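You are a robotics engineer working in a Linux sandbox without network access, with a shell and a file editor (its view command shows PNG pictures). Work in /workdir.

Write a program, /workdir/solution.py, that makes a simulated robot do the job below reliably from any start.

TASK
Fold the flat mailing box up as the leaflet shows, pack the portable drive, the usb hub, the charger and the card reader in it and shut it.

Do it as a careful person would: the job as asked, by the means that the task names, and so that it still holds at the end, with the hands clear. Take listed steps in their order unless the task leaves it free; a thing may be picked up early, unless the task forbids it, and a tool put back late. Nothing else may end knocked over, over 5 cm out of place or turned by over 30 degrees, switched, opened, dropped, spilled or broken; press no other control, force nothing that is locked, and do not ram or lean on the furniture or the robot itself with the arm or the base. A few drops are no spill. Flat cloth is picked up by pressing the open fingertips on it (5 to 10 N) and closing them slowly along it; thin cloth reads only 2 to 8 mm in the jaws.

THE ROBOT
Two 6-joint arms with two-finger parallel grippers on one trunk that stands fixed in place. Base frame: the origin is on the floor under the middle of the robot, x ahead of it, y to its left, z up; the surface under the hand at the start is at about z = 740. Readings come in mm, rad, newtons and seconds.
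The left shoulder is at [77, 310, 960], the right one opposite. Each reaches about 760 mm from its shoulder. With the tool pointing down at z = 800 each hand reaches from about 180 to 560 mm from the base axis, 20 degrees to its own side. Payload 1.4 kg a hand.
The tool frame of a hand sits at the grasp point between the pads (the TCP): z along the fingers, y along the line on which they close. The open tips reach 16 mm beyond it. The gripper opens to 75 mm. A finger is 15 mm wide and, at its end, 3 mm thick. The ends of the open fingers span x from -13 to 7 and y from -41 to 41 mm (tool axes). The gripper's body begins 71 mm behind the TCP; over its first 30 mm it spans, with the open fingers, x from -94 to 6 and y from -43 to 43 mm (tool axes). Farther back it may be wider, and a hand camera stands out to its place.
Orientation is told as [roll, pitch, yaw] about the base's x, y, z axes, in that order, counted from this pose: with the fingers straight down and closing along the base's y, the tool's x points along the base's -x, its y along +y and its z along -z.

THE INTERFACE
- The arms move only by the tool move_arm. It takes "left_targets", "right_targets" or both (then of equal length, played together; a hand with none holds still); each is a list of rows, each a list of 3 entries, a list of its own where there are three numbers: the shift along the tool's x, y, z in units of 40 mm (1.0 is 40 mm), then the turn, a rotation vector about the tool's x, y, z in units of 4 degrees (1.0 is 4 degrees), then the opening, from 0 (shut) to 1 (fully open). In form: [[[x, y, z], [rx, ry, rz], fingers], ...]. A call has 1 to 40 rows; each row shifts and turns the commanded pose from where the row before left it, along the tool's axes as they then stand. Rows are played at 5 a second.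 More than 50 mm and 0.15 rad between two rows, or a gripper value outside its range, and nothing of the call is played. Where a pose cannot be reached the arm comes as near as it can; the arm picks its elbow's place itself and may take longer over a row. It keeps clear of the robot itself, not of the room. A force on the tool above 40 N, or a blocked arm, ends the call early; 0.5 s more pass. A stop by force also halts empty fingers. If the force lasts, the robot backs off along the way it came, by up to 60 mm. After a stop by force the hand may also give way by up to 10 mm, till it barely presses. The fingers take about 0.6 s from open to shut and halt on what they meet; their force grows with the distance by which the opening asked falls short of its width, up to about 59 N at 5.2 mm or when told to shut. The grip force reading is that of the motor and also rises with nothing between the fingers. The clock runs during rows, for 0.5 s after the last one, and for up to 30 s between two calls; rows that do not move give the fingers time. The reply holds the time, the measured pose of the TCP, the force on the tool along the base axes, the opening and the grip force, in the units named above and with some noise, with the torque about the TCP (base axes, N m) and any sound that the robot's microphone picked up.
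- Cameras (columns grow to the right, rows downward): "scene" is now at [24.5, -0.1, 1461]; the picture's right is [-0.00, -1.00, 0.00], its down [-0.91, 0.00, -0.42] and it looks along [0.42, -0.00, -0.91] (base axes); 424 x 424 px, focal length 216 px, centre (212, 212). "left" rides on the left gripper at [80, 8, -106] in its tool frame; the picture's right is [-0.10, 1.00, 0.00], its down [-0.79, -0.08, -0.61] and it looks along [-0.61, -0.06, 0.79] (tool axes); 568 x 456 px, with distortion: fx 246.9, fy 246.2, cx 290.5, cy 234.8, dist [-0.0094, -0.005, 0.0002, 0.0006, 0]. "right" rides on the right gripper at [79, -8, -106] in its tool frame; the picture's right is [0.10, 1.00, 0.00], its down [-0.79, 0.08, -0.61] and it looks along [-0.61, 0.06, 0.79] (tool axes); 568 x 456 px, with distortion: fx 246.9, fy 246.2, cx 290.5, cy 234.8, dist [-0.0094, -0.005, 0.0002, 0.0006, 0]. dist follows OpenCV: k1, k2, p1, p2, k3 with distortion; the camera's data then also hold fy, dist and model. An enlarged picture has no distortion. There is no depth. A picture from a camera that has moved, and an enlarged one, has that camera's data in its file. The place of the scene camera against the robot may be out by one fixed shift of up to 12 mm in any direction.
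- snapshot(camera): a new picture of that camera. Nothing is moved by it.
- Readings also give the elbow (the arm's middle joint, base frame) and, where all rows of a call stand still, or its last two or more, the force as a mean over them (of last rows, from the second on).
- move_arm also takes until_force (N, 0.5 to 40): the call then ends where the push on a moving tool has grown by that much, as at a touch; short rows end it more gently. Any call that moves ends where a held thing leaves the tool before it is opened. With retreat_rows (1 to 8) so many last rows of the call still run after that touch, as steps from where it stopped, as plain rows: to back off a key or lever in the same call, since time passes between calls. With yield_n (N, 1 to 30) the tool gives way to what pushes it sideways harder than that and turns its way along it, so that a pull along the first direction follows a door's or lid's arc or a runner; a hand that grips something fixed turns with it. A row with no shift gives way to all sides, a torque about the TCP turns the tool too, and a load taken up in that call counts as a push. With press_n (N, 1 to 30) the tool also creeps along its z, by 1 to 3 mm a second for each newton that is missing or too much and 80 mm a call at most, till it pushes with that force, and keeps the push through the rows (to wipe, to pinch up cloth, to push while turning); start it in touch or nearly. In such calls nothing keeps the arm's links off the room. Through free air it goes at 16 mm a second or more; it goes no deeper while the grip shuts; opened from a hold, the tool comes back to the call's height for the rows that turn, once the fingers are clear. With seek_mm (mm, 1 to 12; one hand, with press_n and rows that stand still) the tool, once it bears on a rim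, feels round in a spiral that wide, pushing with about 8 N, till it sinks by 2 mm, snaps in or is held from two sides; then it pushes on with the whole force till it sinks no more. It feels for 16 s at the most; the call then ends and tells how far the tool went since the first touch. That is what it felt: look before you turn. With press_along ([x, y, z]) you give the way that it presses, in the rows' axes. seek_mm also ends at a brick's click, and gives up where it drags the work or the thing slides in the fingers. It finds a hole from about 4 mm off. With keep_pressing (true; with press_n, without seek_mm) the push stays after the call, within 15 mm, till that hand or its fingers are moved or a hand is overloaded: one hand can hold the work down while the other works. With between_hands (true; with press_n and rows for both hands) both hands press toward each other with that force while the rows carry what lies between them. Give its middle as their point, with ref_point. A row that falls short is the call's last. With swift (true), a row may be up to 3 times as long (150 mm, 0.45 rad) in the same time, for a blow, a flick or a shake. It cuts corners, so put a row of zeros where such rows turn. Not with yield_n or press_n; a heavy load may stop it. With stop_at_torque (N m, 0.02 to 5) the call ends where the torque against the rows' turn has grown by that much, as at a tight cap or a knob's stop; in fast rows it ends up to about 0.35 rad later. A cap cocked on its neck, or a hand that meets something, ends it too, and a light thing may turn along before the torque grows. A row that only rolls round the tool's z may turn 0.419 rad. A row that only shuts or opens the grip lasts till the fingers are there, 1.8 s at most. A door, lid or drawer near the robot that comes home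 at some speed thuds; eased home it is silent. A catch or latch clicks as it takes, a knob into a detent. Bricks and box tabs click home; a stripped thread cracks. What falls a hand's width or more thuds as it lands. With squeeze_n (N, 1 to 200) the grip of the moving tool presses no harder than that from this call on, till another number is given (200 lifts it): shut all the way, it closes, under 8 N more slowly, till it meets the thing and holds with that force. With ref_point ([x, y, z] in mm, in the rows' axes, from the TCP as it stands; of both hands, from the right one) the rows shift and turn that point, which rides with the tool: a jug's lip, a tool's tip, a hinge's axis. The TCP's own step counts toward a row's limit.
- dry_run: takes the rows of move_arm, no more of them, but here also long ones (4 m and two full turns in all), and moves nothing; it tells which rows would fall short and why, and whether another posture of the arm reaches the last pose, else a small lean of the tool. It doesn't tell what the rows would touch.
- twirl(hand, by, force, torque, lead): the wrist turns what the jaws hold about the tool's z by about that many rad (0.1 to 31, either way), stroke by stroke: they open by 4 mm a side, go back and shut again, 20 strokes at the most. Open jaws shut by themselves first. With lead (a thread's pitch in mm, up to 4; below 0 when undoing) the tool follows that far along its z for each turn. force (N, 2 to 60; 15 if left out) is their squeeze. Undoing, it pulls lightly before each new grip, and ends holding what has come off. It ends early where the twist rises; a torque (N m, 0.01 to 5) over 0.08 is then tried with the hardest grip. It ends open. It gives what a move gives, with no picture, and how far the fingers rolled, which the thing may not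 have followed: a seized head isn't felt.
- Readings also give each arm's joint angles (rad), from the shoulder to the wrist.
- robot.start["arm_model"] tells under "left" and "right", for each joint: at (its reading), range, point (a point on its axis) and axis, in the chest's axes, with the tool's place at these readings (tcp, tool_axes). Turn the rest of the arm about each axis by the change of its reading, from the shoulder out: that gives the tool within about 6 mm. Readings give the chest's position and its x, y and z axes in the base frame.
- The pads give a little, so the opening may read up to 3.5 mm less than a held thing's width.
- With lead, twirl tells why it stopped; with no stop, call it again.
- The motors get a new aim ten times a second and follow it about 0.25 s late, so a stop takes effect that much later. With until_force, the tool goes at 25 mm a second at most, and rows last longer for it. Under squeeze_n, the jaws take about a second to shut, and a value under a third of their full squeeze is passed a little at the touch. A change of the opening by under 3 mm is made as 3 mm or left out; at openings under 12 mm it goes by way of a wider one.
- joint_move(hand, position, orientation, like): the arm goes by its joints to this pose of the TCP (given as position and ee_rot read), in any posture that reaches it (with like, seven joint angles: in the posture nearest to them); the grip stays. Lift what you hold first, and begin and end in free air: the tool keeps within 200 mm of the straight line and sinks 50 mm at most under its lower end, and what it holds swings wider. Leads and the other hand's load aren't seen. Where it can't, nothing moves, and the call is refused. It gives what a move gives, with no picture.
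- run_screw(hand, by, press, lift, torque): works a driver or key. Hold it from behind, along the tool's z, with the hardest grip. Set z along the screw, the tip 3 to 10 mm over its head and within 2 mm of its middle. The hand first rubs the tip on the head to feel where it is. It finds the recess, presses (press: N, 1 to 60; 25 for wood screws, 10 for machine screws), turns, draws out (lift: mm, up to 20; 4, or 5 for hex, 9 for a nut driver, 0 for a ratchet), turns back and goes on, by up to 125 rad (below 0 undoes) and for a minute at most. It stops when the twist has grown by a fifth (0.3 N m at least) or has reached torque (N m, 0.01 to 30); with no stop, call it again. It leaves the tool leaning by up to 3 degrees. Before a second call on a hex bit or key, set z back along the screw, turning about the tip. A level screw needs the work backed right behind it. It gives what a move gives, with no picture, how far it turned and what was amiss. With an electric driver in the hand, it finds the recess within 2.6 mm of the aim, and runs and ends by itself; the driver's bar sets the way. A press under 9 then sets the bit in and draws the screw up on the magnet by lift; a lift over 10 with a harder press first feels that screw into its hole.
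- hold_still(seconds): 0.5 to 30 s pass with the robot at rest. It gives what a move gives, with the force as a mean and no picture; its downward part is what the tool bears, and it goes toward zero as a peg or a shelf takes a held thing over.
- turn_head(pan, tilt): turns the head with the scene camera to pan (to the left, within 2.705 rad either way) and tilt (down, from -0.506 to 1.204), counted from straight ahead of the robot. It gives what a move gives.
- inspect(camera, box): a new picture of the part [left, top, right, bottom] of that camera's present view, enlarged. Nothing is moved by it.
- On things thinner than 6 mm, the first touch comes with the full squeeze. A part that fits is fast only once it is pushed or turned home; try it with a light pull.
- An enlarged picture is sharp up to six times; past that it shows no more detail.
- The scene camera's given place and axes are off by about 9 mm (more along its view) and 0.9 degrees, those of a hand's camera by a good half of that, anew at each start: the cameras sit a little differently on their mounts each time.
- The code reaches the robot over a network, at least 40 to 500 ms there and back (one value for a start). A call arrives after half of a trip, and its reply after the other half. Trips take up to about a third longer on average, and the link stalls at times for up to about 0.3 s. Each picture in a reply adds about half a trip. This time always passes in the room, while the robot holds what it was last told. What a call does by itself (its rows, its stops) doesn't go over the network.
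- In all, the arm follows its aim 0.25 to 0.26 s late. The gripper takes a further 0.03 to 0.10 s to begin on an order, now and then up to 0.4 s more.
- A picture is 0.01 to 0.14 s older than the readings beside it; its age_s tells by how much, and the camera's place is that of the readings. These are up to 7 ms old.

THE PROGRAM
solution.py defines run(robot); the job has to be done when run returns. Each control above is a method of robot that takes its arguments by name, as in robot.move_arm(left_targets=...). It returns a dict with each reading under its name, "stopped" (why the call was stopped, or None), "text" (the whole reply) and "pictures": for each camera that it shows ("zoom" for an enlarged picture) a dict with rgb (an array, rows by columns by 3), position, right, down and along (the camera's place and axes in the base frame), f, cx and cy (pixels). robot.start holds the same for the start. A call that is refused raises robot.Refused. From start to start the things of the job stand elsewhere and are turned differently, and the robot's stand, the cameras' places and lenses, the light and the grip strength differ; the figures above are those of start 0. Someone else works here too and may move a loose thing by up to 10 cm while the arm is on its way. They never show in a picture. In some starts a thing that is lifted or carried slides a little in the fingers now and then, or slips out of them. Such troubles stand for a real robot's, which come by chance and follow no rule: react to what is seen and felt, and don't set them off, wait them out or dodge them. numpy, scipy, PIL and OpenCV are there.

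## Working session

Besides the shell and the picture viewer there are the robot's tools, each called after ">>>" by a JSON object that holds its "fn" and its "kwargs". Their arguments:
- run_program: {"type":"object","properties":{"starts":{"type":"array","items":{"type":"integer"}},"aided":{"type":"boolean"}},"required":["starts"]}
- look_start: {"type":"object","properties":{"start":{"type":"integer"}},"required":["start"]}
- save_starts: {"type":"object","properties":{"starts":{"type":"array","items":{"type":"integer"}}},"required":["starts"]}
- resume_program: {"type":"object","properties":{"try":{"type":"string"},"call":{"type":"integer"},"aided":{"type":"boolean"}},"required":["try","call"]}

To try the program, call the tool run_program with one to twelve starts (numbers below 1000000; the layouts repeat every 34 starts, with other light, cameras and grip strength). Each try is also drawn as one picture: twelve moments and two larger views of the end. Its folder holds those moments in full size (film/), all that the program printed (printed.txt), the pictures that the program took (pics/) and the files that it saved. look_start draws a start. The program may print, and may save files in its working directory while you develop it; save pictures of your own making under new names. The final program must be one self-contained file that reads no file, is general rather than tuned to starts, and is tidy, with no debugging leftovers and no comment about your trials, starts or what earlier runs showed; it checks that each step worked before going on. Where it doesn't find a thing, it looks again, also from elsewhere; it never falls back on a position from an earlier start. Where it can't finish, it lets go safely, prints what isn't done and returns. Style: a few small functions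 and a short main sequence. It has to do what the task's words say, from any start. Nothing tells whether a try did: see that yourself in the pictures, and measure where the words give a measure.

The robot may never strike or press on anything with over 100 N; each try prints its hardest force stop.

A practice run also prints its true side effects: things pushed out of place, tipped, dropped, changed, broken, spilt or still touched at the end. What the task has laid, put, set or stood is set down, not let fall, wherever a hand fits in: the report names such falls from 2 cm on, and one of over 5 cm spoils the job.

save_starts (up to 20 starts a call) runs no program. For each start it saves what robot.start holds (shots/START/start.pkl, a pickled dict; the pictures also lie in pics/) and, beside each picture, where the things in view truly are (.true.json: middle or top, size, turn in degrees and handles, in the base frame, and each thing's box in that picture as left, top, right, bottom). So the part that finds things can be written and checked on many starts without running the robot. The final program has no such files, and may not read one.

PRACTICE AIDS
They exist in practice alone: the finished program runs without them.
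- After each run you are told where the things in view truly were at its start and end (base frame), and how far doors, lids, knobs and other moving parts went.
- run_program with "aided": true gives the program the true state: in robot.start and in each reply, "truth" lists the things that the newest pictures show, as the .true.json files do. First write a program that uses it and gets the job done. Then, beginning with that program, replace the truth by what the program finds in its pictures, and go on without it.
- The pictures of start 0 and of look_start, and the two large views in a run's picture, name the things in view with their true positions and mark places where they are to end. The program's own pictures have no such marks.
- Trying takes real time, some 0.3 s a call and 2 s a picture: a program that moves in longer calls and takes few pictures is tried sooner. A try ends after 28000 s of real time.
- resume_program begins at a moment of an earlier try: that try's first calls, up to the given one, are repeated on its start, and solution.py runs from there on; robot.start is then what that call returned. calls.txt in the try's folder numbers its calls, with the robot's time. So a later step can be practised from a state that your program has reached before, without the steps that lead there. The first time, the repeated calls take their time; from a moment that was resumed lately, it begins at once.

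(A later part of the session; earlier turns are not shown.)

>>> {"fn": "run_program", "kwargs": {"starts": [62,60,59,67,42,47,48,50]}}

```text
start 62: the program ran to its end; ended at 1109 s after 856 calls; force stops 0; side effects: none; picture: runs/127_start62/film.png
truly, at the start (base frame, mm): flat mailing box middle [342.0, -7.0, 741.0], turned -78.0 degrees; portable drive middle [421.0, 187.0, 748.0], turned 73.0 degrees; flat mailing box inside top [344.0, -7.0, 743.0], turned -78.0 degrees; usb hub middle [549.0, 253.0, 749.0], turned -116.0 degrees; charger middle [248.0, -264.0, 750.0], turned 171.0 degrees; card reader middle [447.0, -208.0, 748.0], turned 118.0 degrees; flat mailing box right side middle [368.0, -129.0, 741.0], turned to 0.0 degrees (shut 90.0, open 0.0); flat mailing box left back ear middle [407.0, 134.0, 741.0], turned to 0.0 degrees (shut 90.0, open 0.0); flat mailing box left side middle [316.0, 114.0, 741.0], turned to 0.0 degrees (shut 90.0, open 0.0); flat mailing box right front ear middle [273.0, -149.0, 741.0], turned to -0.0 degrees (shut 90.0, open 0.0); flat mailing box right back ear middle [460.0, -109.0, 741.0], turned to 0.0 degrees (shut 90.0, open 0.0); flat mailing box left lid wing middle [500.0, 143.0, 741.0], turned to 0.0 degrees (shut 90.0, open 0.0); flat mailing box left front ear middle [221.0, 94.0, 741.0], turned to -0.0 degrees (shut 90.0, open 0.0); purple cloth middle [446.0, 346.0, 760.0], its own corners [[392.0, 272.0, 742.0], [460.0, 319.0, 741.0], [571.0, 341.0, 741.0], [341.0, 427.0, 741.0]], 31% lying open; flat mailing box front wall middle [250.0, -27.0, 741.0], turned to -0.0 degrees (shut 90.0, open 0.0); flat mailing box back wall middle [434.0, 13.0, 741.0], turned to -0.0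 degrees (shut 90.0, open 0.0)
truly, at the end (base frame, mm): flat mailing box middle [386.0, 62.0, 741.0], turned -178.0 degrees; portable drive middle [426.0, 40.0, 751.0], turned -88.0 degrees; flat mailing box inside top [386.0, 60.0, 743.0], turned -178.0 degrees; usb hub middle [425.0, 94.0, 752.0], turned 92.0 degrees; air bulb middle [245.0, 435.0, 784.0], turned -90.0 degrees; key brush middle [245.0, 495.0, 781.0], turned -90.0 degrees; lens pen middle [245.0, 555.0, 773.0], turned -90.0 degrees; purple cloth middle [446.0, 346.0, 760.0], its own corners [[392.0, 272.0, 742.0], [460.0, 319.0, 741.0], [571.0, 341.0, 741.0], [341.0, 427.0, 741.0]], 31% lying open; flat mailing box wall top middle [383.0, 131.0, 787.0], turned to 86.4 degrees (shut 90.0, open 0.0); flat mailing box front wall middle [383.0, 134.0, 764.0], turned to 89.4 degrees (shut 90.0, open 0.0); flat mailing box inner wall middle [384.0, 127.0, 765.0], turned to 92.7 degrees (shut 90.0, open 0.0); kit tray middle [426.0, 590.0, 753.0], turned -90.0 degrees; flat mailing box lid flap middle [384.0, 122.0, 762.0], turned to 84.4 degrees (shut 90.0, open 0.0); flat mailing box right side middle [284.0, 59.0, 764.0], turned to 89.7 degrees (shut 90.0, open 0.0); flat mailing box right lid wing middle [290.0, 54.0, 766.0], turned to 93.6 degrees (shut 90.0, open 0.0); flat mailing box lid middle [386.0, 55.0, 783.0], turned to 95.2 degrees (shut 90.0, open 0.0)
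truly, parts that move: flat mailing box right side turns from 90 (shut) to 0 (open) degrees: 0 at the start, 0 to 148.9 on the way, 89.7 at the end; flat mailing box left back ear turns from 90 (shut) to 0 (open) degrees: 0 at the start, -33.9 to 172 on the way, 89.5 at the end; flat mailing box left side turns from 90 (shut) to 0 (open) degrees: 0 at the start, -0.1 to 149.2 on the way, 91.4 at the end; flat mailing box right front ear turns from 90 (shut) to 0 (open) degrees: -0 at the start, -33.1 to 157 on the way, 89.6 at the end; flat mailing box right back ear turns from 90 (shut) to 0 (open) degrees: 0 at the start, -33.1 to 172 on the way, 89.5 at the end; flat mailing box left lid wing turns from 90 (shut) to 0 (open) degrees: 0 at the start, 0 to 172 on the way, 94.2 at the end; flat mailing box left front ear turns from 90 (shut) to 0 (open) degrees: -0 at the start, -34 to 155.6 on the way, 89.6 at the end; flat mailing box front wall turns from 90 (shut) to 0 (open) degrees: -0 at the start, -0 to 102.6 on the way, 89.4 at the end
moving the charger: stopped in row 1 (right hand): the held thing left the tool; the commanded pose is now the measured one
The box is folded, packed and shut.

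start 60: the program ran to its end; ended at 1189 s after 906 calls; force stops 0; side effects: none; picture: runs/127_start60/film.png
truly, at the start (base frame, mm): flat mailing box middle [357.0, 94.0, 741.0], turned -86.0 degrees; portable drive middle [251.0, 307.0, 748.0], turned -165.0 degrees; flat mailing box inside top [359.0, 94.0, 743.0], turned -86.0 degrees; usb hub middle [363.0, 313.0, 749.0], turned 44.0 degrees; charger middle [261.0, -122.0, 750.0], turned 137.0 degrees; card reader middle [455.0, -157.0, 748.0], turned -140.0 degrees; flat mailing box left side middle [348.0, 218.0, 741.0], turned to 0.0 degrees (shut 90.0, open 0.0); flat mailing box left back ear middle [442.0, 224.0, 741.0], turned to 0.0 degrees (shut 90.0, open 0.0); flat mailing box left front ear middle [252.0, 211.0, 741.0], turned to -0.0 degrees (shut 90.0, open 0.0); purple cloth middle [446.0, 446.0, 760.0], its own corners [[392.0, 372.0, 742.0], [460.0, 419.0, 741.0], [571.0, 441.0, 741.0], [341.0, 527.0, 741.0]], 31% lying open; flat mailing box left lid wing middle [535.0, 221.0, 741.0], turned to 0.0 degrees (shut 90.0, open 0.0); flat mailing box back wall middle [451.0, 101.0, 741.0], turned to -0.0 degrees (shut 90.0, open 0.0); air bulb middle [245.0, 535.0, 784.0], turned -90.0 degrees; flat mailing box front wall middle [263.0, 88.0, 741.0], turned to -0.0 degrees (shut 90.0, open 0.0); flat mailing box wall top middle [237.0, 86.0, 741.0], turned to -0.0 degrees (shut 90.0, open 0.0); flat mailing box inner wall middle [212.0, 84.0, 741.0], turned to 0.0 degrees (shut 90.0, open 0.0)
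truly, at the end (base frame, mm): flat mailing box middle [383.0, 102.0, 741.0], turned -180.0 degrees; flat mailing box inside top [383.0, 100.0, 743.0], turned -180.0 degrees; usb hub middle [420.0, 135.0, 752.0], turned -90.0 degrees; charger middle [331.0, 71.0, 753.0], turned 91.0 degrees; air bulb middle [245.0, 535.0, 784.0], turned -90.0 degrees; key brush middle [245.0, 595.0, 781.0], turned -90.0 degrees; purple cloth middle [446.0, 446.0, 760.0], its own corners [[392.0, 372.0, 742.0], [460.0, 419.0, 741.0], [571.0, 441.0, 741.0], [341.0, 527.0, 741.0]], 31% lying open; flat mailing box wall top middle [383.0, 170.0, 787.0], turned to 89.1 degrees (shut 90.0, open 0.0); supply tester middle [170.0, -610.0, 751.0], turned -176.0 degrees; flat mailing box front wall middle [383.0, 174.0, 764.0], turned to 89.4 degrees (shut 90.0, open 0.0); flat mailing box inner wall middle [383.0, 167.0, 765.0], turned to 90.0 degrees (shut 90.0, open 0.0); lens pen middle [245.0, 655.0, 773.0], turned -90.0 degrees; flat mailing box lid flap middle [383.0, 162.0, 766.0], turned to 85.9 degrees (shut 90.0, open 0.0); flat mailing box right side middle [281.0, 102.0, 764.0], turned to 89.6 degrees (shut 90.0, open 0.0); flat mailing box right lid wing middle [287.0, 97.0, 768.0], turned to 94.2 degrees (shut 90.0, open 0.0); flat mailing box lid middle [383.0, 95.0, 785.0], turned to 93.7 degrees (shut 90.0, open 0.0)
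truly, parts that move: flat mailing box left side turns from 90 (shut) to 0 (open) degrees: 0 at the start, 0 to 151.1 on the way, 91.5 at the end; flat mailing box left back ear turns from 90 (shut) to 0 (open) degrees: 0 at the start, -40.5 to 172 on the way, 89.4 at the end; flat mailing box left front ear turns from 90 (shut) to 0 (open) degrees: -0 at the start, -40.6 to 152.9 on the way, 89.6 at the end; flat mailing box left lid wing turns from 90 (shut) to 0 (open) degrees: 0 at the start, 0 to 172 on the way, 94.2 at the end; flat mailing box back wall turns from 90 (shut) to 0 (open) degrees: -0 at the start, -1.5 to 90.6 on the way, 87.3 at the end; flat mailing box front wall turns from 90 (shut) to 0 (open) degrees: -0 at the start, -0 to 97.2 on the way, 89.4 at the end; flat mailing box wall top turns from 90 (shut) to 0 (open) degrees: -0 at the start, -0 to 98.4 on the way, 89.1 at the end; flat mailing box inner wall turns from 90 (shut) to 0 (open) degrees: 0 at the start, 0 to 111.3 on the way, 90 at the end
shutting the lid: stopped in row 8 (left hand): the held thing left the tool; the commanded pose is now the measured one
The box is folded, packed and shut.

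start 59: the program ran to its end; ended at 1050 s after 777 calls; force stops 0; side effects: none; picture: runs/127_start59/film.png
truly, at the start (base frame, mm): flat mailing box middle [283.0, 26.0, 741.0], turned -66.0 degrees; portable drive middle [254.0, 287.0, 748.0], turned 161.0 degrees; flat mailing box inside top [285.0, 26.0, 743.0], turned -66.0 degrees; usb hub middle [330.0, 253.0, 749.0], turned 0.0 degrees; charger middle [280.0, -177.0, 750.0], turned -156.0 degrees; card reader middle [432.0, -189.0, 748.0], turned -146.0 degrees; flat mailing box right side middle [334.0, -88.0, 741.0], turned to 0.0 degrees (shut 90.0, open 0.0); flat mailing box right front ear middle [246.0, -127.0, 741.0], turned to -0.0 degrees (shut 90.0, open 0.0); flat mailing box right back ear middle [420.0, -49.0, 741.0], turned to 0.0 degrees (shut 90.0, open 0.0); flat mailing box left back ear middle [318.0, 177.0, 741.0], turned to 0.0 degrees (shut 90.0, open 0.0); flat mailing box left side middle [233.0, 139.0, 741.0], turned to 0.0 degrees (shut 90.0, open 0.0); flat mailing box front wall middle [197.0, -13.0, 741.0], turned to -0.0 degrees (shut 90.0, open 0.0); flat mailing box wall top middle [174.0, -24.0, 741.0], turned to -0.0 degrees (shut 90.0, open 0.0); flat mailing box left lid wing middle [407.0, 206.0, 741.0], turned to 0.0 degrees (shut 90.0, open 0.0); flat mailing box inner wall middle [151.0, -34.0, 741.0], turned to -0.0 degrees (shut 90.0, open 0.0); flat mailing box back wall middle [370.0, 64.0, 741.0], turned to -0.0 degrees (shut 90.0, open 0.0)
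truly, at the end (base frame, mm): flat mailing box middle [385.0, 60.0, 741.0], turned -178.0 degrees; portable drive middle [427.0, 35.0, 751.0], turned 93.0 degrees; flat mailing box inside top [385.0, 58.0, 743.0], turned -178.0 degrees; usb hub middle [423.0, 93.0, 752.0], turned -88.0 degrees; air bulb middle [195.0, 485.0, 784.0], turned -90.0 degrees; key brush middle [195.0, 545.0, 781.0], turned -90.0 degrees; purple cloth middle [396.0, 396.0, 760.0], its own corners [[342.0, 322.0, 742.0], [410.0, 369.0, 741.0], [521.0, 391.0, 741.0], [291.0, 477.0, 741.0]], 31% lying open; lens pen middle [195.0, 605.0, 773.0], turned -90.0 degrees; flat mailing box wall top middle [383.0, 129.0, 787.0], turned to 89.1 degrees (shut 90.0, open 0.0); flat mailing box front wall middle [383.0, 132.0, 764.0], turned to 89.4 degrees (shut 90.0, open 0.0); flat mailing box inner wall middle [383.0, 125.0, 765.0], turned to 89.9 degrees (shut 90.0, open 0.0); flat mailing box lid flap middle [383.0, 120.0, 762.0], turned to 84.4 degrees (shut 90.0, open 0.0); kit tray middle [376.0, 640.0, 753.0], turned -90.0 degrees; supply tester middle [120.0, -660.0, 751.0], turned -176.0 degrees; flat mailing box right side middle [284.0, 57.0, 764.0], turned to 89.7 degrees (shut 90.0, open 0.0); flat mailing box right lid wing middle [289.0, 52.0, 766.0], turned to 93.8 degrees (shut 90.0, open 0.0)
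truly, parts that move: flat mailing box right side turns from 90 (shut) to 0 (open) degrees: 0 at the start, 0 to 149.9 on the way, 89.7 at the end; flat mailing box right front ear turns from 90 (shut) to 0 (open) degrees: -0 at the start, -37.1 to 159.4 on the way, 89.6 at the end; flat mailing box right back ear turns from 90 (shut) to 0 (open) degrees: 0 at the start, -37.1 to 172 on the way, 89.5 at the end; flat mailing box left back ear turns from 90 (shut) to 0 (open) degrees: 0 at the start, -38.8 to 172.1 on the way, 89.5 at the end; flat mailing box left side turns from 90 (shut) to 0 (open) degrees: 0 at the start, 0 to 150.5 on the way, 91.5 at the end; flat mailing box front wall turns from 90 (shut) to 0 (open) degrees: -0 at the start, -0 to 103 on the way, 89.4 at the end; flat mailing box wall top turns from 90 (shut) to 0 (open) degrees: -0 at the start, -0 to 98.4 on the way, 89.1 at the end; flat mailing box left lid wing turns from 90 (shut) to 0 (open) degrees: 0 at the start, 0 to 172 on the way, 94.1 at the end
The box is folded, packed and shut.

start 67: the program ran to its end; ended at 1331 s after 933 calls; force stops 0; side effects: none; picture: runs/127_start67/film.png
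truly, at the start (base frame, mm): flat mailing box middle [482.0, -90.0, 741.0], turned -158.0 degrees; portable drive middle [391.0, 263.0, 748.0], turned -142.0 degrees; flat mailing box inside top [483.0, -92.0, 743.0], turned -158.0 degrees; usb hub middle [295.0, 112.0, 749.0], turned 169.0 degrees; charger middle [215.0, -162.0, 750.0], turned -138.0 degrees; card reader middle [300.0, -163.0, 748.0], turned -90.0 degrees; flat mailing box right side middle [368.0, -137.0, 741.0], turned to 0.0 degrees (shut 90.0, open 0.0); flat mailing box right back ear middle [403.0, -224.0, 741.0], turned to 0.0 degrees (shut 90.0, open 0.0); flat mailing box right front ear middle [331.0, -48.0, 741.0], turned to -0.0 degrees (shut 90.0, open 0.0); flat mailing box right lid wing middle [448.0, -306.0, 741.0], turned to 0.0 degrees (shut 90.0, open 0.0); flat mailing box back wall middle [518.0, -177.0, 741.0], turned to -0.0 degrees (shut 90.0, open 0.0); flat mailing box inner wall middle [427.0, 44.0, 741.0], turned to 0.0 degrees (shut 90.0, open 0.0); flat mailing box wall top middle [437.0, 21.0, 741.0], turned to -0.0 degrees (shut 90.0, open 0.0); flat mailing box lid middle [552.0, -260.0, 741.0], turned to -0.0 degrees (shut 90.0, open 0.0); flat mailing box front wall middle [447.0, -3.0, 741.0], turned to -0.0 degrees (shut 90.0, open 0.0); flat mailing box lid flap middle [584.0, -338.0, 741.0], turned to -0.0 degrees (shut 90.0, open 0.0)
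truly, at the end (base frame, mm): flat mailing box middle [382.0, 75.0, 741.0], turned -176.0 degrees; portable drive middle [420.0, 51.0, 751.0], turned 93.0 degrees; flat mailing box inside top [382.0, 74.0, 743.0], turned -176.0 degrees; card reader middle [335.0, 97.0, 751.0], turned 94.0 degrees; air bulb middle [245.0, 485.0, 784.0], turned -90.0 degrees; key brush middle [245.0, 545.0, 781.0], turned -90.0 degrees; purple cloth middle [446.0, 396.0, 760.0], its own corners [[392.0, 322.0, 742.0], [460.0, 369.0, 741.0], [571.0, 391.0, 741.0], [341.0, 477.0, 741.0]], 31% lying open; lens pen middle [245.0, 605.0, 773.0], turned -90.0 degrees; flat mailing box wall top middle [377.0, 144.0, 787.0], turned to 89.5 degrees (shut 90.0, open 0.0); flat mailing box front wall middle [377.0, 147.0, 764.0], turned to 89.4 degrees (shut 90.0, open 0.0); flat mailing box inner wall middle [378.0, 140.0, 764.0], turned to 89.6 degrees (shut 90.0, open 0.0); flat mailing box lid flap middle [378.0, 136.0, 763.0], turned to 84.9 degrees (shut 90.0, open 0.0); supply tester middle [170.0, -660.0, 751.0], turned -176.0 degrees; flat mailing box right side middle [280.0, 69.0, 764.0], turned to 89.7 degrees (shut 90.0, open 0.0); flat mailing box right lid wing middle [286.0, 65.0, 767.0], turned to 93.9 degrees (shut 90.0, open 0.0); flat mailing box lid middle [382.0, 68.0, 784.0], turned to 94.8 degrees (shut 90.0, open 0.0)
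truly, parts that move: flat mailing box right side turns from 90 (shut) to 0 (open) degrees: 0 at the start, -0.1 to 151.1 on the way, 89.7 at the end; flat mailing box right back ear turns from 90 (shut) to 0 (open) degrees: 0 at the start, -40.9 to 172.1 on the way, 89.8 at the end; flat mailing box right front ear turns from 90 (shut) to 0 (open) degrees: -0 at the start, -40.9 to 152.2 on the way, 89.6 at the end; flat mailing box right lid wing turns from 90 (shut) to 0 (open) degrees: 0 at the start, 0 to 172 on the way, 93.9 at the end; flat mailing box back wall turns from 90 (shut) to 0 (open) degrees: -0 at the start, -1.1 to 90.6 on the way, 87.4 at the end; flat mailing box inner wall turns from 90 (shut) to 0 (open) degrees: 0 at the start, 0 to 112.5 on the way, 89.6 at the end; flat mailing box wall top turns from 90 (shut) to 0 (open) degrees: -0 at the start, -0 to 98.5 on the way, 89.5 at the end; flat mailing box lid turns from 90 (shut) to 0 (open) degrees: -0 at the start, -1.2 to 95 on the way, 94.8 at the end
The box is folded, packed and shut.

start 42: the program ran to its end; ended at 1054 s after 622 calls; force stops 0; side effects: none; picture: runs/127_start42/film.png
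truly, at the start (base frame, mm): flat mailing box middle [381.0, -24.0, 741.0], turned -83.0 degrees; portable drive middle [389.0, 167.0, 748.0], turned 90.0 degrees; flat mailing box inside top [383.0, -24.0, 743.0], turned -83.0 degrees; usb hub middle [576.0, 190.0, 749.0], turned 101.0 degrees; charger middle [422.0, -274.0, 750.0], turned 136.0 degrees; card reader middle [549.0, -229.0, 748.0], turned -3.0 degrees; key brush middle [295.0, 495.0, 781.0], turned -90.0 degrees; air bulb middle [295.0, 435.0, 784.0], turned -90.0 degrees; lens pen middle [295.0, 555.0, 773.0], turned -90.0 degrees; purple cloth middle [496.0, 346.0, 760.0], its own corners [[442.0, 272.0, 742.0], [510.0, 320.0, 741.0], [621.0, 341.0, 741.0], [390.0, 428.0, 741.0]], 31% lying open; supply tester middle [220.0, -710.0, 751.0], turned -176.0 degrees; kit tray middle [476.0, 590.0, 753.0], turned -90.0 degrees; wide supply plug middle [76.0, -706.0, 745.0], turned 165.0 degrees; flat mailing box right front ear middle [300.0, -159.0, 741.0], turned to -0.0 degrees (shut 90.0, open 0.0); screwdriver middle [-15.0, -710.0, 751.0], turned -178.0 degrees; flat mailing box left front ear middle [270.0, 87.0, 741.0], turned to -0.0 degrees (shut 90.0, open 0.0)
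truly, at the end (base frame, mm): flat mailing box middle [384.0, 64.0, 741.0], turned 180.0 degrees; flat mailing box inside top [384.0, 63.0, 743.0], turned 180.0 degrees; usb hub middle [427.0, 93.0, 752.0], turned -90.0 degrees; air bulb middle [295.0, 435.0, 784.0], turned -90.0 degrees; key brush middle [295.0, 495.0, 781.0], turned -90.0 degrees; lens pen middle [295.0, 555.0, 773.0], turned -90.0 degrees; purple cloth middle [496.0, 346.0, 760.0], its own corners [[442.0, 272.0, 742.0], [510.0, 320.0, 741.0], [621.0, 341.0, 741.0], [390.0, 428.0, 741.0]], 31% lying open; flat mailing box wall top middle [384.0, 133.0, 787.0], turned to 88.7 degrees (shut 90.0, open 0.0); flat mailing box front wall middle [384.0, 136.0, 764.0], turned to 89.4 degrees (shut 90.0, open 0.0); flat mailing box inner wall middle [384.0, 129.0, 765.0], turned to 90.4 degrees (shut 90.0, open 0.0); flat mailing box lid flap middle [384.0, 125.0, 762.0], turned to 84.2 degrees (shut 90.0, open 0.0); flat mailing box right side middle [283.0, 64.0, 764.0], turned to 89.7 degrees (shut 90.0, open 0.0); kit tray middle [476.0, 590.0, 753.0], turned -90.0 degrees; supply tester middle [220.0, -710.0, 751.0], turned -176.0 degrees; flat mailing box right lid wing middle [288.0, 59.0, 766.0], turned to 93.4 degrees (shut 90.0, open 0.0); flat mailing box lid middle [384.0, 57.0, 783.0], turned to 95.4 degrees (shut 90.0, open 0.0)
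truly, parts that move: flat mailing box right front ear turns from 90 (shut) to 0 (open) degrees: -0 at the start, -36.8 to 157.6 on the way, 89.6 at the end; flat mailing box left front ear turns from 90 (shut) to 0 (open) degrees: -0 at the start, -45.6 to 158.6 on the way, 89.6 at the end; flat mailing box right side turns from 90 (shut) to 0 (open) degrees: 0 at the start, 0 to 149.9 on the way, 89.7 at the end; flat mailing box left side turns from 90 (shut) to 0 (open) degrees: 0 at the start, 0 to 152.5 on the way, 91.5 at the end; flat mailing box front wall turns from 90 (shut) to 0 (open) degrees: -0 at the start, -0 to 95.6 on the way, 89.4 at the end; flat mailing box wall top turns from 90 (shut) to 0 (open) degrees: -0 at the start, -0 to 98.5 on the way, 88.7 at the end; flat mailing box inner wall turns from 90 (shut) to 0 (open) degrees: -0 at the start, -0 to 111 on the way, 90.4 at the end; flat mailing box left back ear turns from 90 (shut) to 0 (open) degrees: 0 at the start, -45.6 to 172 on the way, 89.5 at the end
moving the charger: the fingers missed it
The box is folded, packed and shut.

start 47: the program ran to its end; ended at 1090 s after 648 calls; force stops 0; side effects: none; picture: runs/127_start47/film.png
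truly, at the start (base frame, mm): flat mailing box middle [476.0, -56.0, 741.0], turned -113.0 degrees; portable drive middle [370.0, 134.0, 748.0], turned 114.0 degrees; flat mailing box inside top [477.0, -56.0, 743.0], turned -113.0 degrees; usb hub middle [629.0, 132.0, 749.0], turned -132.0 degrees; charger middle [471.0, -308.0, 750.0], turned -42.0 degrees; card reader middle [605.0, -327.0, 748.0], turned 110.0 degrees; flat mailing box inner wall middle [342.0, 1.0, 741.0], turned to 0.0 degrees (shut 90.0, open 0.0); flat mailing box left front ear middle [435.0, 96.0, 741.0], turned to -0.0 degrees (shut 90.0, open 0.0); flat mailing box wall top middle [365.0, -9.0, 741.0], turned to -0.0 degrees (shut 90.0, open 0.0); flat mailing box front wall middle [389.0, -19.0, 741.0], turned to -0.0 degrees (shut 90.0, open 0.0); supply tester middle [270.0, -760.0, 751.0], turned -176.0 degrees; flat mailing box left side middle [524.0, 59.0, 741.0], turned to 0.0 degrees (shut 90.0, open 0.0); flat mailing box right front ear middle [338.0, -132.0, 741.0], turned to -0.0 degrees (shut 90.0, open 0.0); air bulb middle [345.0, 385.0, 784.0], turned -90.0 degrees; purple cloth middle [546.0, 296.0, 760.0], its own corners [[492.0, 222.0, 742.0], [560.0, 270.0, 741.0], [671.0, 291.0, 741.0], [440.0, 378.0, 741.0]], 31% lying open; flat mailing box right side middle [427.0, -170.0, 741.0], turned to 0.0 degrees (shut 90.0, open 0.0)
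truly, at the end (base frame, mm): flat mailing box middle [376.0, 66.0, 741.0], turned -178.0 degrees; portable drive middle [415.0, 43.0, 751.0], turned -89.0 degrees; flat mailing box inside top [376.0, 64.0, 743.0], turned -178.0 degrees; usb hub middle [413.0, 99.0, 752.0], turned 91.0 degrees; charger middle [325.0, 35.0, 753.0], turned -89.0 degrees; key brush middle [345.0, 445.0, 781.0], turned -90.0 degrees; air bulb middle [345.0, 385.0, 784.0], turned -90.0 degrees; lens pen middle [345.0, 505.0, 773.0], turned -90.0 degrees; flat mailing box wall top middle [374.0, 134.0, 787.0], turned to 89.6 degrees (shut 90.0, open 0.0); flat mailing box front wall middle [374.0, 137.0, 764.0], turned to 89.4 degrees (shut 90.0, open 0.0); flat mailing box inner wall middle [374.0, 130.0, 764.0], turned to 89.5 degrees (shut 90.0, open 0.0); flat mailing box lid flap middle [374.0, 126.0, 764.0], turned to 85.1 degrees (shut 90.0, open 0.0); purple cloth middle [546.0, 296.0, 760.0], its own corners [[492.0, 222.0, 742.0], [560.0, 270.0, 741.0], [671.0, 291.0, 741.0], [440.0, 378.0, 741.0]], 31% lying open; flat mailing box right side middle [275.0, 62.0, 764.0], turned to 89.7 degrees (shut 90.0, open 0.0); flat mailing box right lid wing middle [281.0, 58.0, 767.0], turned to 94.0 degrees (shut 90.0, open 0.0); kit tray middle [526.0, 540.0, 753.0], turned -90.0 degrees
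truly, parts that move: flat mailing box inner wall turns from 90 (shut) to 0 (open) degrees: 0 at the start, 0 to 111.7 on the way, 89.5 at the end; flat mailing box left front ear turns from 90 (shut) to 0 (open) degrees: -0 at the start, -46.4 to 156 on the way, 89.6 at the end; flat mailing box wall top turns from 90 (shut) to 0 (open) degrees: -0 at the start, -0 to 98.5 on the way, 89.6 at the end; flat mailing box front wall turns from 90 (shut) to 0 (open) degrees: -0 at the start, -0 to 101.8 on the way, 89.4 at the end; flat mailing box left side turns from 90 (shut) to 0 (open) degrees: 0 at the start, 0 to 152.7 on the way, 91.5 at the end; flat mailing box right front ear turns from 90 (shut) to 0 (open) degrees: -0 at the start, -46.5 to 151.8 on the way, 89.6 at the end; flat mailing box right side turns from 90 (shut) to 0 (open) degrees: 0 at the start, 0 to 152.8 on the way, 89.7 at the end; flat mailing box right back ear turns from 90 (shut) to 0 (open) degrees: 0 at the start, -46.5 to 172.1 on the way, 90.3 at the end
The box is folded, packed and shut.

start 48: the program ran to its end; ended at 1048 s after 619 calls; force stops 0; side effects: none; picture: runs/127_start48/film.png
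truly, at the start (base frame, mm): flat mailing box middle [426.0, -61.0, 741.0], turned -104.0 degrees; portable drive middle [348.0, 201.0, 748.0], turned -127.0 degrees; flat mailing box inside top [428.0, -61.0, 743.0], turned -104.0 degrees; usb hub middle [674.0, 106.0, 749.0], turned -175.0 degrees; charger middle [433.0, -282.0, 750.0], turned -6.0 degrees; card reader middle [714.0, -245.0, 748.0], turned 114.0 degrees; flat mailing box right side middle [396.0, -182.0, 741.0], turned to 0.0 degrees (shut 90.0, open 0.0); flat mailing box right front ear middle [302.0, -158.0, 741.0], turned to -0.0 degrees (shut 90.0, open 0.0); flat mailing box right back ear middle [487.0, -204.0, 741.0], turned to 0.0 degrees (shut 90.0, open 0.0); flat mailing box front wall middle [335.0, -38.0, 741.0], turned to -0.0 degrees (shut 90.0, open 0.0); flat mailing box wall top middle [310.0, -32.0, 741.0], turned to -0.0 degrees (shut 90.0, open 0.0); flat mailing box inner wall middle [285.0, -26.0, 741.0], turned to -0.0 degrees (shut 90.0, open 0.0); flat mailing box left front ear middle [362.0, 83.0, 741.0], turned to -0.0 degrees (shut 90.0, open 0.0); flat mailing box back wall middle [518.0, -84.0, 741.0], turned to -0.0 degrees (shut 90.0, open 0.0); flat mailing box right lid wing middle [579.0, -217.0, 741.0], turned to 0.0 degrees (shut 90.0, open 0.0); flat mailing box left side middle [456.0, 59.0, 741.0], turned to 0.0 degrees (shut 90.0, open 0.0)
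truly, at the end (base frame, mm): flat mailing box middle [379.0, 70.0, 741.0], turned -178.0 degrees; portable drive middle [419.0, 46.0, 751.0], turned 92.0 degrees; flat mailing box inside top [379.0, 68.0, 743.0], turned -178.0 degrees; usb hub middle [418.0, 104.0, 752.0], turned 91.0 degrees; charger middle [324.0, 40.0, 753.0], turned -88.0 degrees; key brush middle [345.0, 445.0, 781.0], turned -90.0 degrees; air bulb middle [345.0, 385.0, 784.0], turned -90.0 degrees; lens pen middle [345.0, 505.0, 773.0], turned -90.0 degrees; flat mailing box wall top middle [377.0, 139.0, 787.0], turned to 89.4 degrees (shut 90.0, open 0.0); flat mailing box front wall middle [377.0, 142.0, 764.0], turned to 89.4 degrees (shut 90.0, open 0.0); flat mailing box inner wall middle [377.0, 135.0, 765.0], turned to 89.7 degrees (shut 90.0, open 0.0); flat mailing box lid flap middle [377.0, 130.0, 765.0], turned to 85.6 degrees (shut 90.0, open 0.0); purple cloth middle [546.0, 296.0, 760.0], its own corners [[492.0, 222.0, 741.0], [560.0, 270.0, 741.0], [671.0, 291.0, 741.0], [440.0, 378.0, 741.0]], 31% lying open; flat mailing box right side middle [277.0, 67.0, 764.0], turned to 89.7 degrees (shut 90.0, open 0.0); flat mailing box right lid wing middle [283.0, 63.0, 768.0], turned to 94.0 degrees (shut 90.0, open 0.0); flat mailing box lid middle [379.0, 63.0, 785.0], turned to 94.0 degrees (shut 90.0, open 0.0)
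truly, parts that move: flat mailing box right side turns from 90 (shut) to 0 (open) degrees: 0 at the start, 0 to 152.1 on the way, 89.7 at the end; flat mailing box right front ear turns from 90 (shut) to 0 (open) degrees: -0 at the start, -44.3 to 152.6 on the way, 89.6 at the end; flat mailing box right back ear turns from 90 (shut) to 0 (open) degrees: 0 at the start, -44.3 to 172 on the way, 89.4 at the end; flat mailing box front wall turns from 90 (shut) to 0 (open) degrees: -0 at the start, -0 to 100.8 on the way, 89.4 at the end; flat mailing box wall top turns from 90 (shut) to 0 (open) degrees: -0 at the start, -0 to 97.5 on the way, 89.4 at the end; flat mailing box inner wall turns from 90 (shut) to 0 (open) degrees: -0 at the start, -0 to 111.3 on the way, 89.7 at the end; flat mailing box left front ear turns from 90 (shut) to 0 (open) degrees: -0 at the start, -44.2 to 158.2 on the way, 89.6 at the end; flat mailing box back wall turns from 90 (shut) to 0 (open) degrees: -0 at the start, -1.4 to 90.6 on the way, 87.3 at the end
The box is folded, packed and shut.

start 50: the program ran to its end; ended at 1075 s after 730 calls; force stops 0; side effects: none; picture: runs/127_start50/film.png
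truly, at the start (base frame, mm): flat mailing box middle [451.0, -26.0, 741.0], turned -64.0 degrees; portable drive middle [436.0, 188.0, 748.0], turned -2.0 degrees; flat mailing box inside top [453.0, -25.0, 743.0], turned -64.0 degrees; usb hub middle [301.0, 152.0, 749.0], turned 114.0 degrees; charger middle [313.0, -242.0, 750.0], turned -119.0 degrees; card reader middle [446.0, -269.0, 748.0], turned 57.0 degrees; flat mailing box inner wall middle [321.0, -90.0, 741.0], turned to 0.0 degrees (shut 90.0, open 0.0); flat mailing box left front ear middle [310.0, 42.0, 741.0], turned to -0.0 degrees (shut 90.0, open 0.0); flat mailing box wall top middle [344.0, -79.0, 741.0], turned to -0.0 degrees (shut 90.0, open 0.0); flat mailing box left side middle [397.0, 85.0, 741.0], turned to 0.0 degrees (shut 90.0, open 0.0); flat mailing box front wall middle [367.0, -68.0, 741.0], turned to -0.0 degrees (shut 90.0, open 0.0); flat mailing box right front ear middle [419.0, -180.0, 741.0], turned to -0.0 degrees (shut 90.0, open 0.0); flat mailing box left back ear middle [481.0, 126.0, 741.0], turned to 0.0 degrees (shut 90.0, open 0.0); flat mailing box right side middle [506.0, -138.0, 741.0], turned to 0.0 degrees (shut 90.0, open 0.0); flat mailing box back wall middle [536.0, 15.0, 741.0], turned to -0.0 degrees (shut 90.0, open 0.0); flat mailing box left lid wing middle [568.0, 158.0, 741.0], turned to 0.0 degrees (shut 90.0, open 0.0)
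truly, at the end (base frame, mm): flat mailing box middle [386.0, 65.0, 741.0], turned -179.0 degrees; portable drive middle [425.0, 40.0, 751.0], turned -89.0 degrees; flat mailing box inside top [386.0, 63.0, 743.0], turned -179.0 degrees; usb hub middle [426.0, 96.0, 752.0], turned -89.0 degrees; air bulb middle [295.0, 435.0, 784.0], turned -90.0 degrees; key brush middle [295.0, 495.0, 781.0], turned -90.0 degrees; lens pen middle [295.0, 555.0, 773.0], turned -90.0 degrees; purple cloth middle [496.0, 346.0, 760.0], its own corners [[442.0, 272.0, 742.0], [510.0, 319.0, 741.0], [621.0, 341.0, 741.0], [391.0, 427.0, 741.0]], 31% lying open; flat mailing box wall top middle [385.0, 134.0, 787.0], turned to 88.5 degrees (shut 90.0, open 0.0); flat mailing box front wall middle [385.0, 137.0, 764.0], turned to 89.4 degrees (shut 90.0, open 0.0); flat mailing box inner wall middle [385.0, 130.0, 765.0], turned to 90.6 degrees (shut 90.0, open 0.0); flat mailing box lid flap middle [385.0, 125.0, 763.0], turned to 84.6 degrees (shut 90.0, open 0.0); flat mailing box right side middle [284.0, 64.0, 764.0], turned to 89.7 degrees (shut 90.0, open 0.0); kit tray middle [476.0, 590.0, 753.0], turned -90.0 degrees; flat mailing box right lid wing middle [290.0, 59.0, 767.0], turned to 93.8 degrees (shut 90.0, open 0.0); supply tester middle [220.0, -710.0, 751.0], turned -176.0 degrees
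truly, parts that move: flat mailing box inner wall turns from 90 (shut) to 0 (open) degrees: 0 at the start, 0 to 110.8 on the way, 90.6 at the end; flat mailing box left front ear turns from 90 (shut) to 0 (open) degrees: -0 at the start, -31.5 to 160.5 on the way, 89.6 at the end; flat mailing box wall top turns from 90 (shut) to 0 (open) degrees: -0 at the start, -0 to 97.2 on the way, 88.5 at the end; flat mailing box left side turns from 90 (shut) to 0 (open) degrees: 0 at the start, 0 to 148.4 on the way, 91.5 at the end; flat mailing box front wall turns from 90 (shut) to 0 (open) degrees: -0 at the start, -0 to 104.7 on the way, 89.4 at the end; flat mailing box right front ear turns from 90 (shut) to 0 (open) degrees: -0 at the start, -31 to 155.9 on the way, 89.6 at the end; flat mailing box left back ear turns from 90 (shut) to 0 (open) degrees: 0 at the start, -31.4 to 172.1 on the way, 89.5 at the end; flat mailing box right side turns from 90 (shut) to 0 (open) degrees: 0 at the start, 0 to 148.3 on the way, 89.7 at the end
The box is folded, packed and shut.
```

```bash
cd /workdir; cmp sol.py solution.py && echo same; grep -n -i -E "#.*(trial|run |start [0-9]|earlier|debug|todo|tuned)|open\(|pickle|truth|imwrite|sleep" solution.py; grep -n "print(" solution.py; sed -n 1,40p solution.py; ls runs/127_start60/pics | tail -8; ls runs/127_start60/film
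python3 - <<'EOF'
import cv2,glob,numpy as np,json
rows=[]
for s in (62,60,59,67,42,47,48,50):
    Z=sorted(glob.glob(f'runs/127_start{s}/pics/*_zoom.png'),key=lambda f:int(f.split('/')[-1].split('_')[0]))
    print(s,[int(f.split('/')[-1].split('_')[0]) for f in Z[-14:]])
EOF
```

```text
same
798:        print(f'{what}: {trouble}')
1981:            print(f'Gave up at: {reason}. Not done: {", ".join(list(stages)[done:])}.')
1984:    print('The box is folded, packed and shut.')
"""Fold the flat mailing box as the leaflet shows, pack the four devices in it and shut it.

Lengths are in mm, forces in N and angles in degrees (joint angles in rad). The box frame has its
origin on the table under the middle of the base panel, u towards the lid, v to the left and z up.
A hand, and the side of the box that it works on, is named by the sign of v.
"""
import itertools
from contextlib import suppress
from dataclasses import dataclass, field, replace
from functools import cached_property, lru_cache

import cv2
import numpy as np
from scipy.ndimage import convolve1d, map_coordinates, maximum_filter1d, minimum_filter1d
from scipy.optimize import least_squares
from scipy.spatial import cKDTree
from scipy.spatial.transform import Rotation

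LEFT, RIGHT = 1, -1
HANDS = {LEFT: 'left', RIGHT: 'right'}
TABLE = 740.0
CARD = 2.6
U, V, UP = np.eye(3)
DOWN = np.diag([-1.0, 1.0, -1.0])
TIP = np.array([0.0, 0.0, 16.0])
NO_FORCE = np.zeros(3)


class Trouble(Exception):
    """A step did not go as planned; the hands let go and the robot looks again."""


class GiveUp(Exception):
    """A step cannot be done; the message names it."""


# ------------------------------------------------------------------------------------ geometry

def vec(*values):
    return np.array(values, float)
907_zoom.json
907_zoom.png
925_zoom.json
925_zoom.png
958_zoom.json
958_zoom.png
964_zoom.json
964_zoom.png
00_0s.png
01_40s.png
02_90s.png
03_136s.png
04_189s.png
05_270s.png
06_418s.png
07_584s.png
08_722s.png
09_845s.png
10_1041s.png
11_1189s.png
62 [784, 785, 786, 787, 788, 789, 790, 798, 809, 832, 858, 867, 884, 914]
60 [826, 827, 828, 829, 830, 831, 839, 849, 874, 899, 907, 925, 958, 964]
59 [703, 704, 705, 706, 707, 708, 709, 717, 728, 751, 777, 786, 804, 834]
67 [864, 865, 866, 867, 868, 869, 870, 879, 889, 914, 938, 946, 965, 995]
42 [547, 548, 549, 550, 551, 552, 553, 562, 572, 597, 623, 631, 649, 679]
47 [575, 576, 577, 578, 579, 580, 581, 590, 600, 624, 649, 657, 676, 706]
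48 [545, 546, 547, 548, 549, 550, 551, 559, 570, 594, 619, 628, 645, 675]
50 [656, 657, 658, 659, 660, 661, 662, 671, 681, 706, 731, 739, 757, 787]
```

```bash
cd /workdir; cat > tmp/ends.py <<'EOF'
import cv2,glob,numpy as np,sys
ims=[]
for r in sys.argv[1:]:
    Z=sorted(glob.glob(f'runs/{r}/pics/*_zoom.png'),key=lambda f:int(f.split('/')[-1].split('_')[0]))
    n=[int(f.split('/')[-1].split('_')[0]) for f in Z]
    k=max(i for i in range(1,len(n)) if n[i]-n[i-1]==1 and n[i-1]-n[i-2]==1)
    for f in (Z[k+2],Z[-1]):
        im=cv2.resize(cv2.imread(f),(330,330)); cv2.putText(im,r.split('_')[1],(4,18),0,0.6,(0,255,255),2); ims.append(im)
while len(ims)%4: ims.append(ims[0]*0)
cv2.imwrite('tmp/ends.png',np.vstack([np.hstack(ims[i:i+4]) for i in range(0,len(ims),4)]))
EOF
python3 tmp/ends.py 127_start{62,60,59,67,42,47,48,50}
```

```text
(no output)
```

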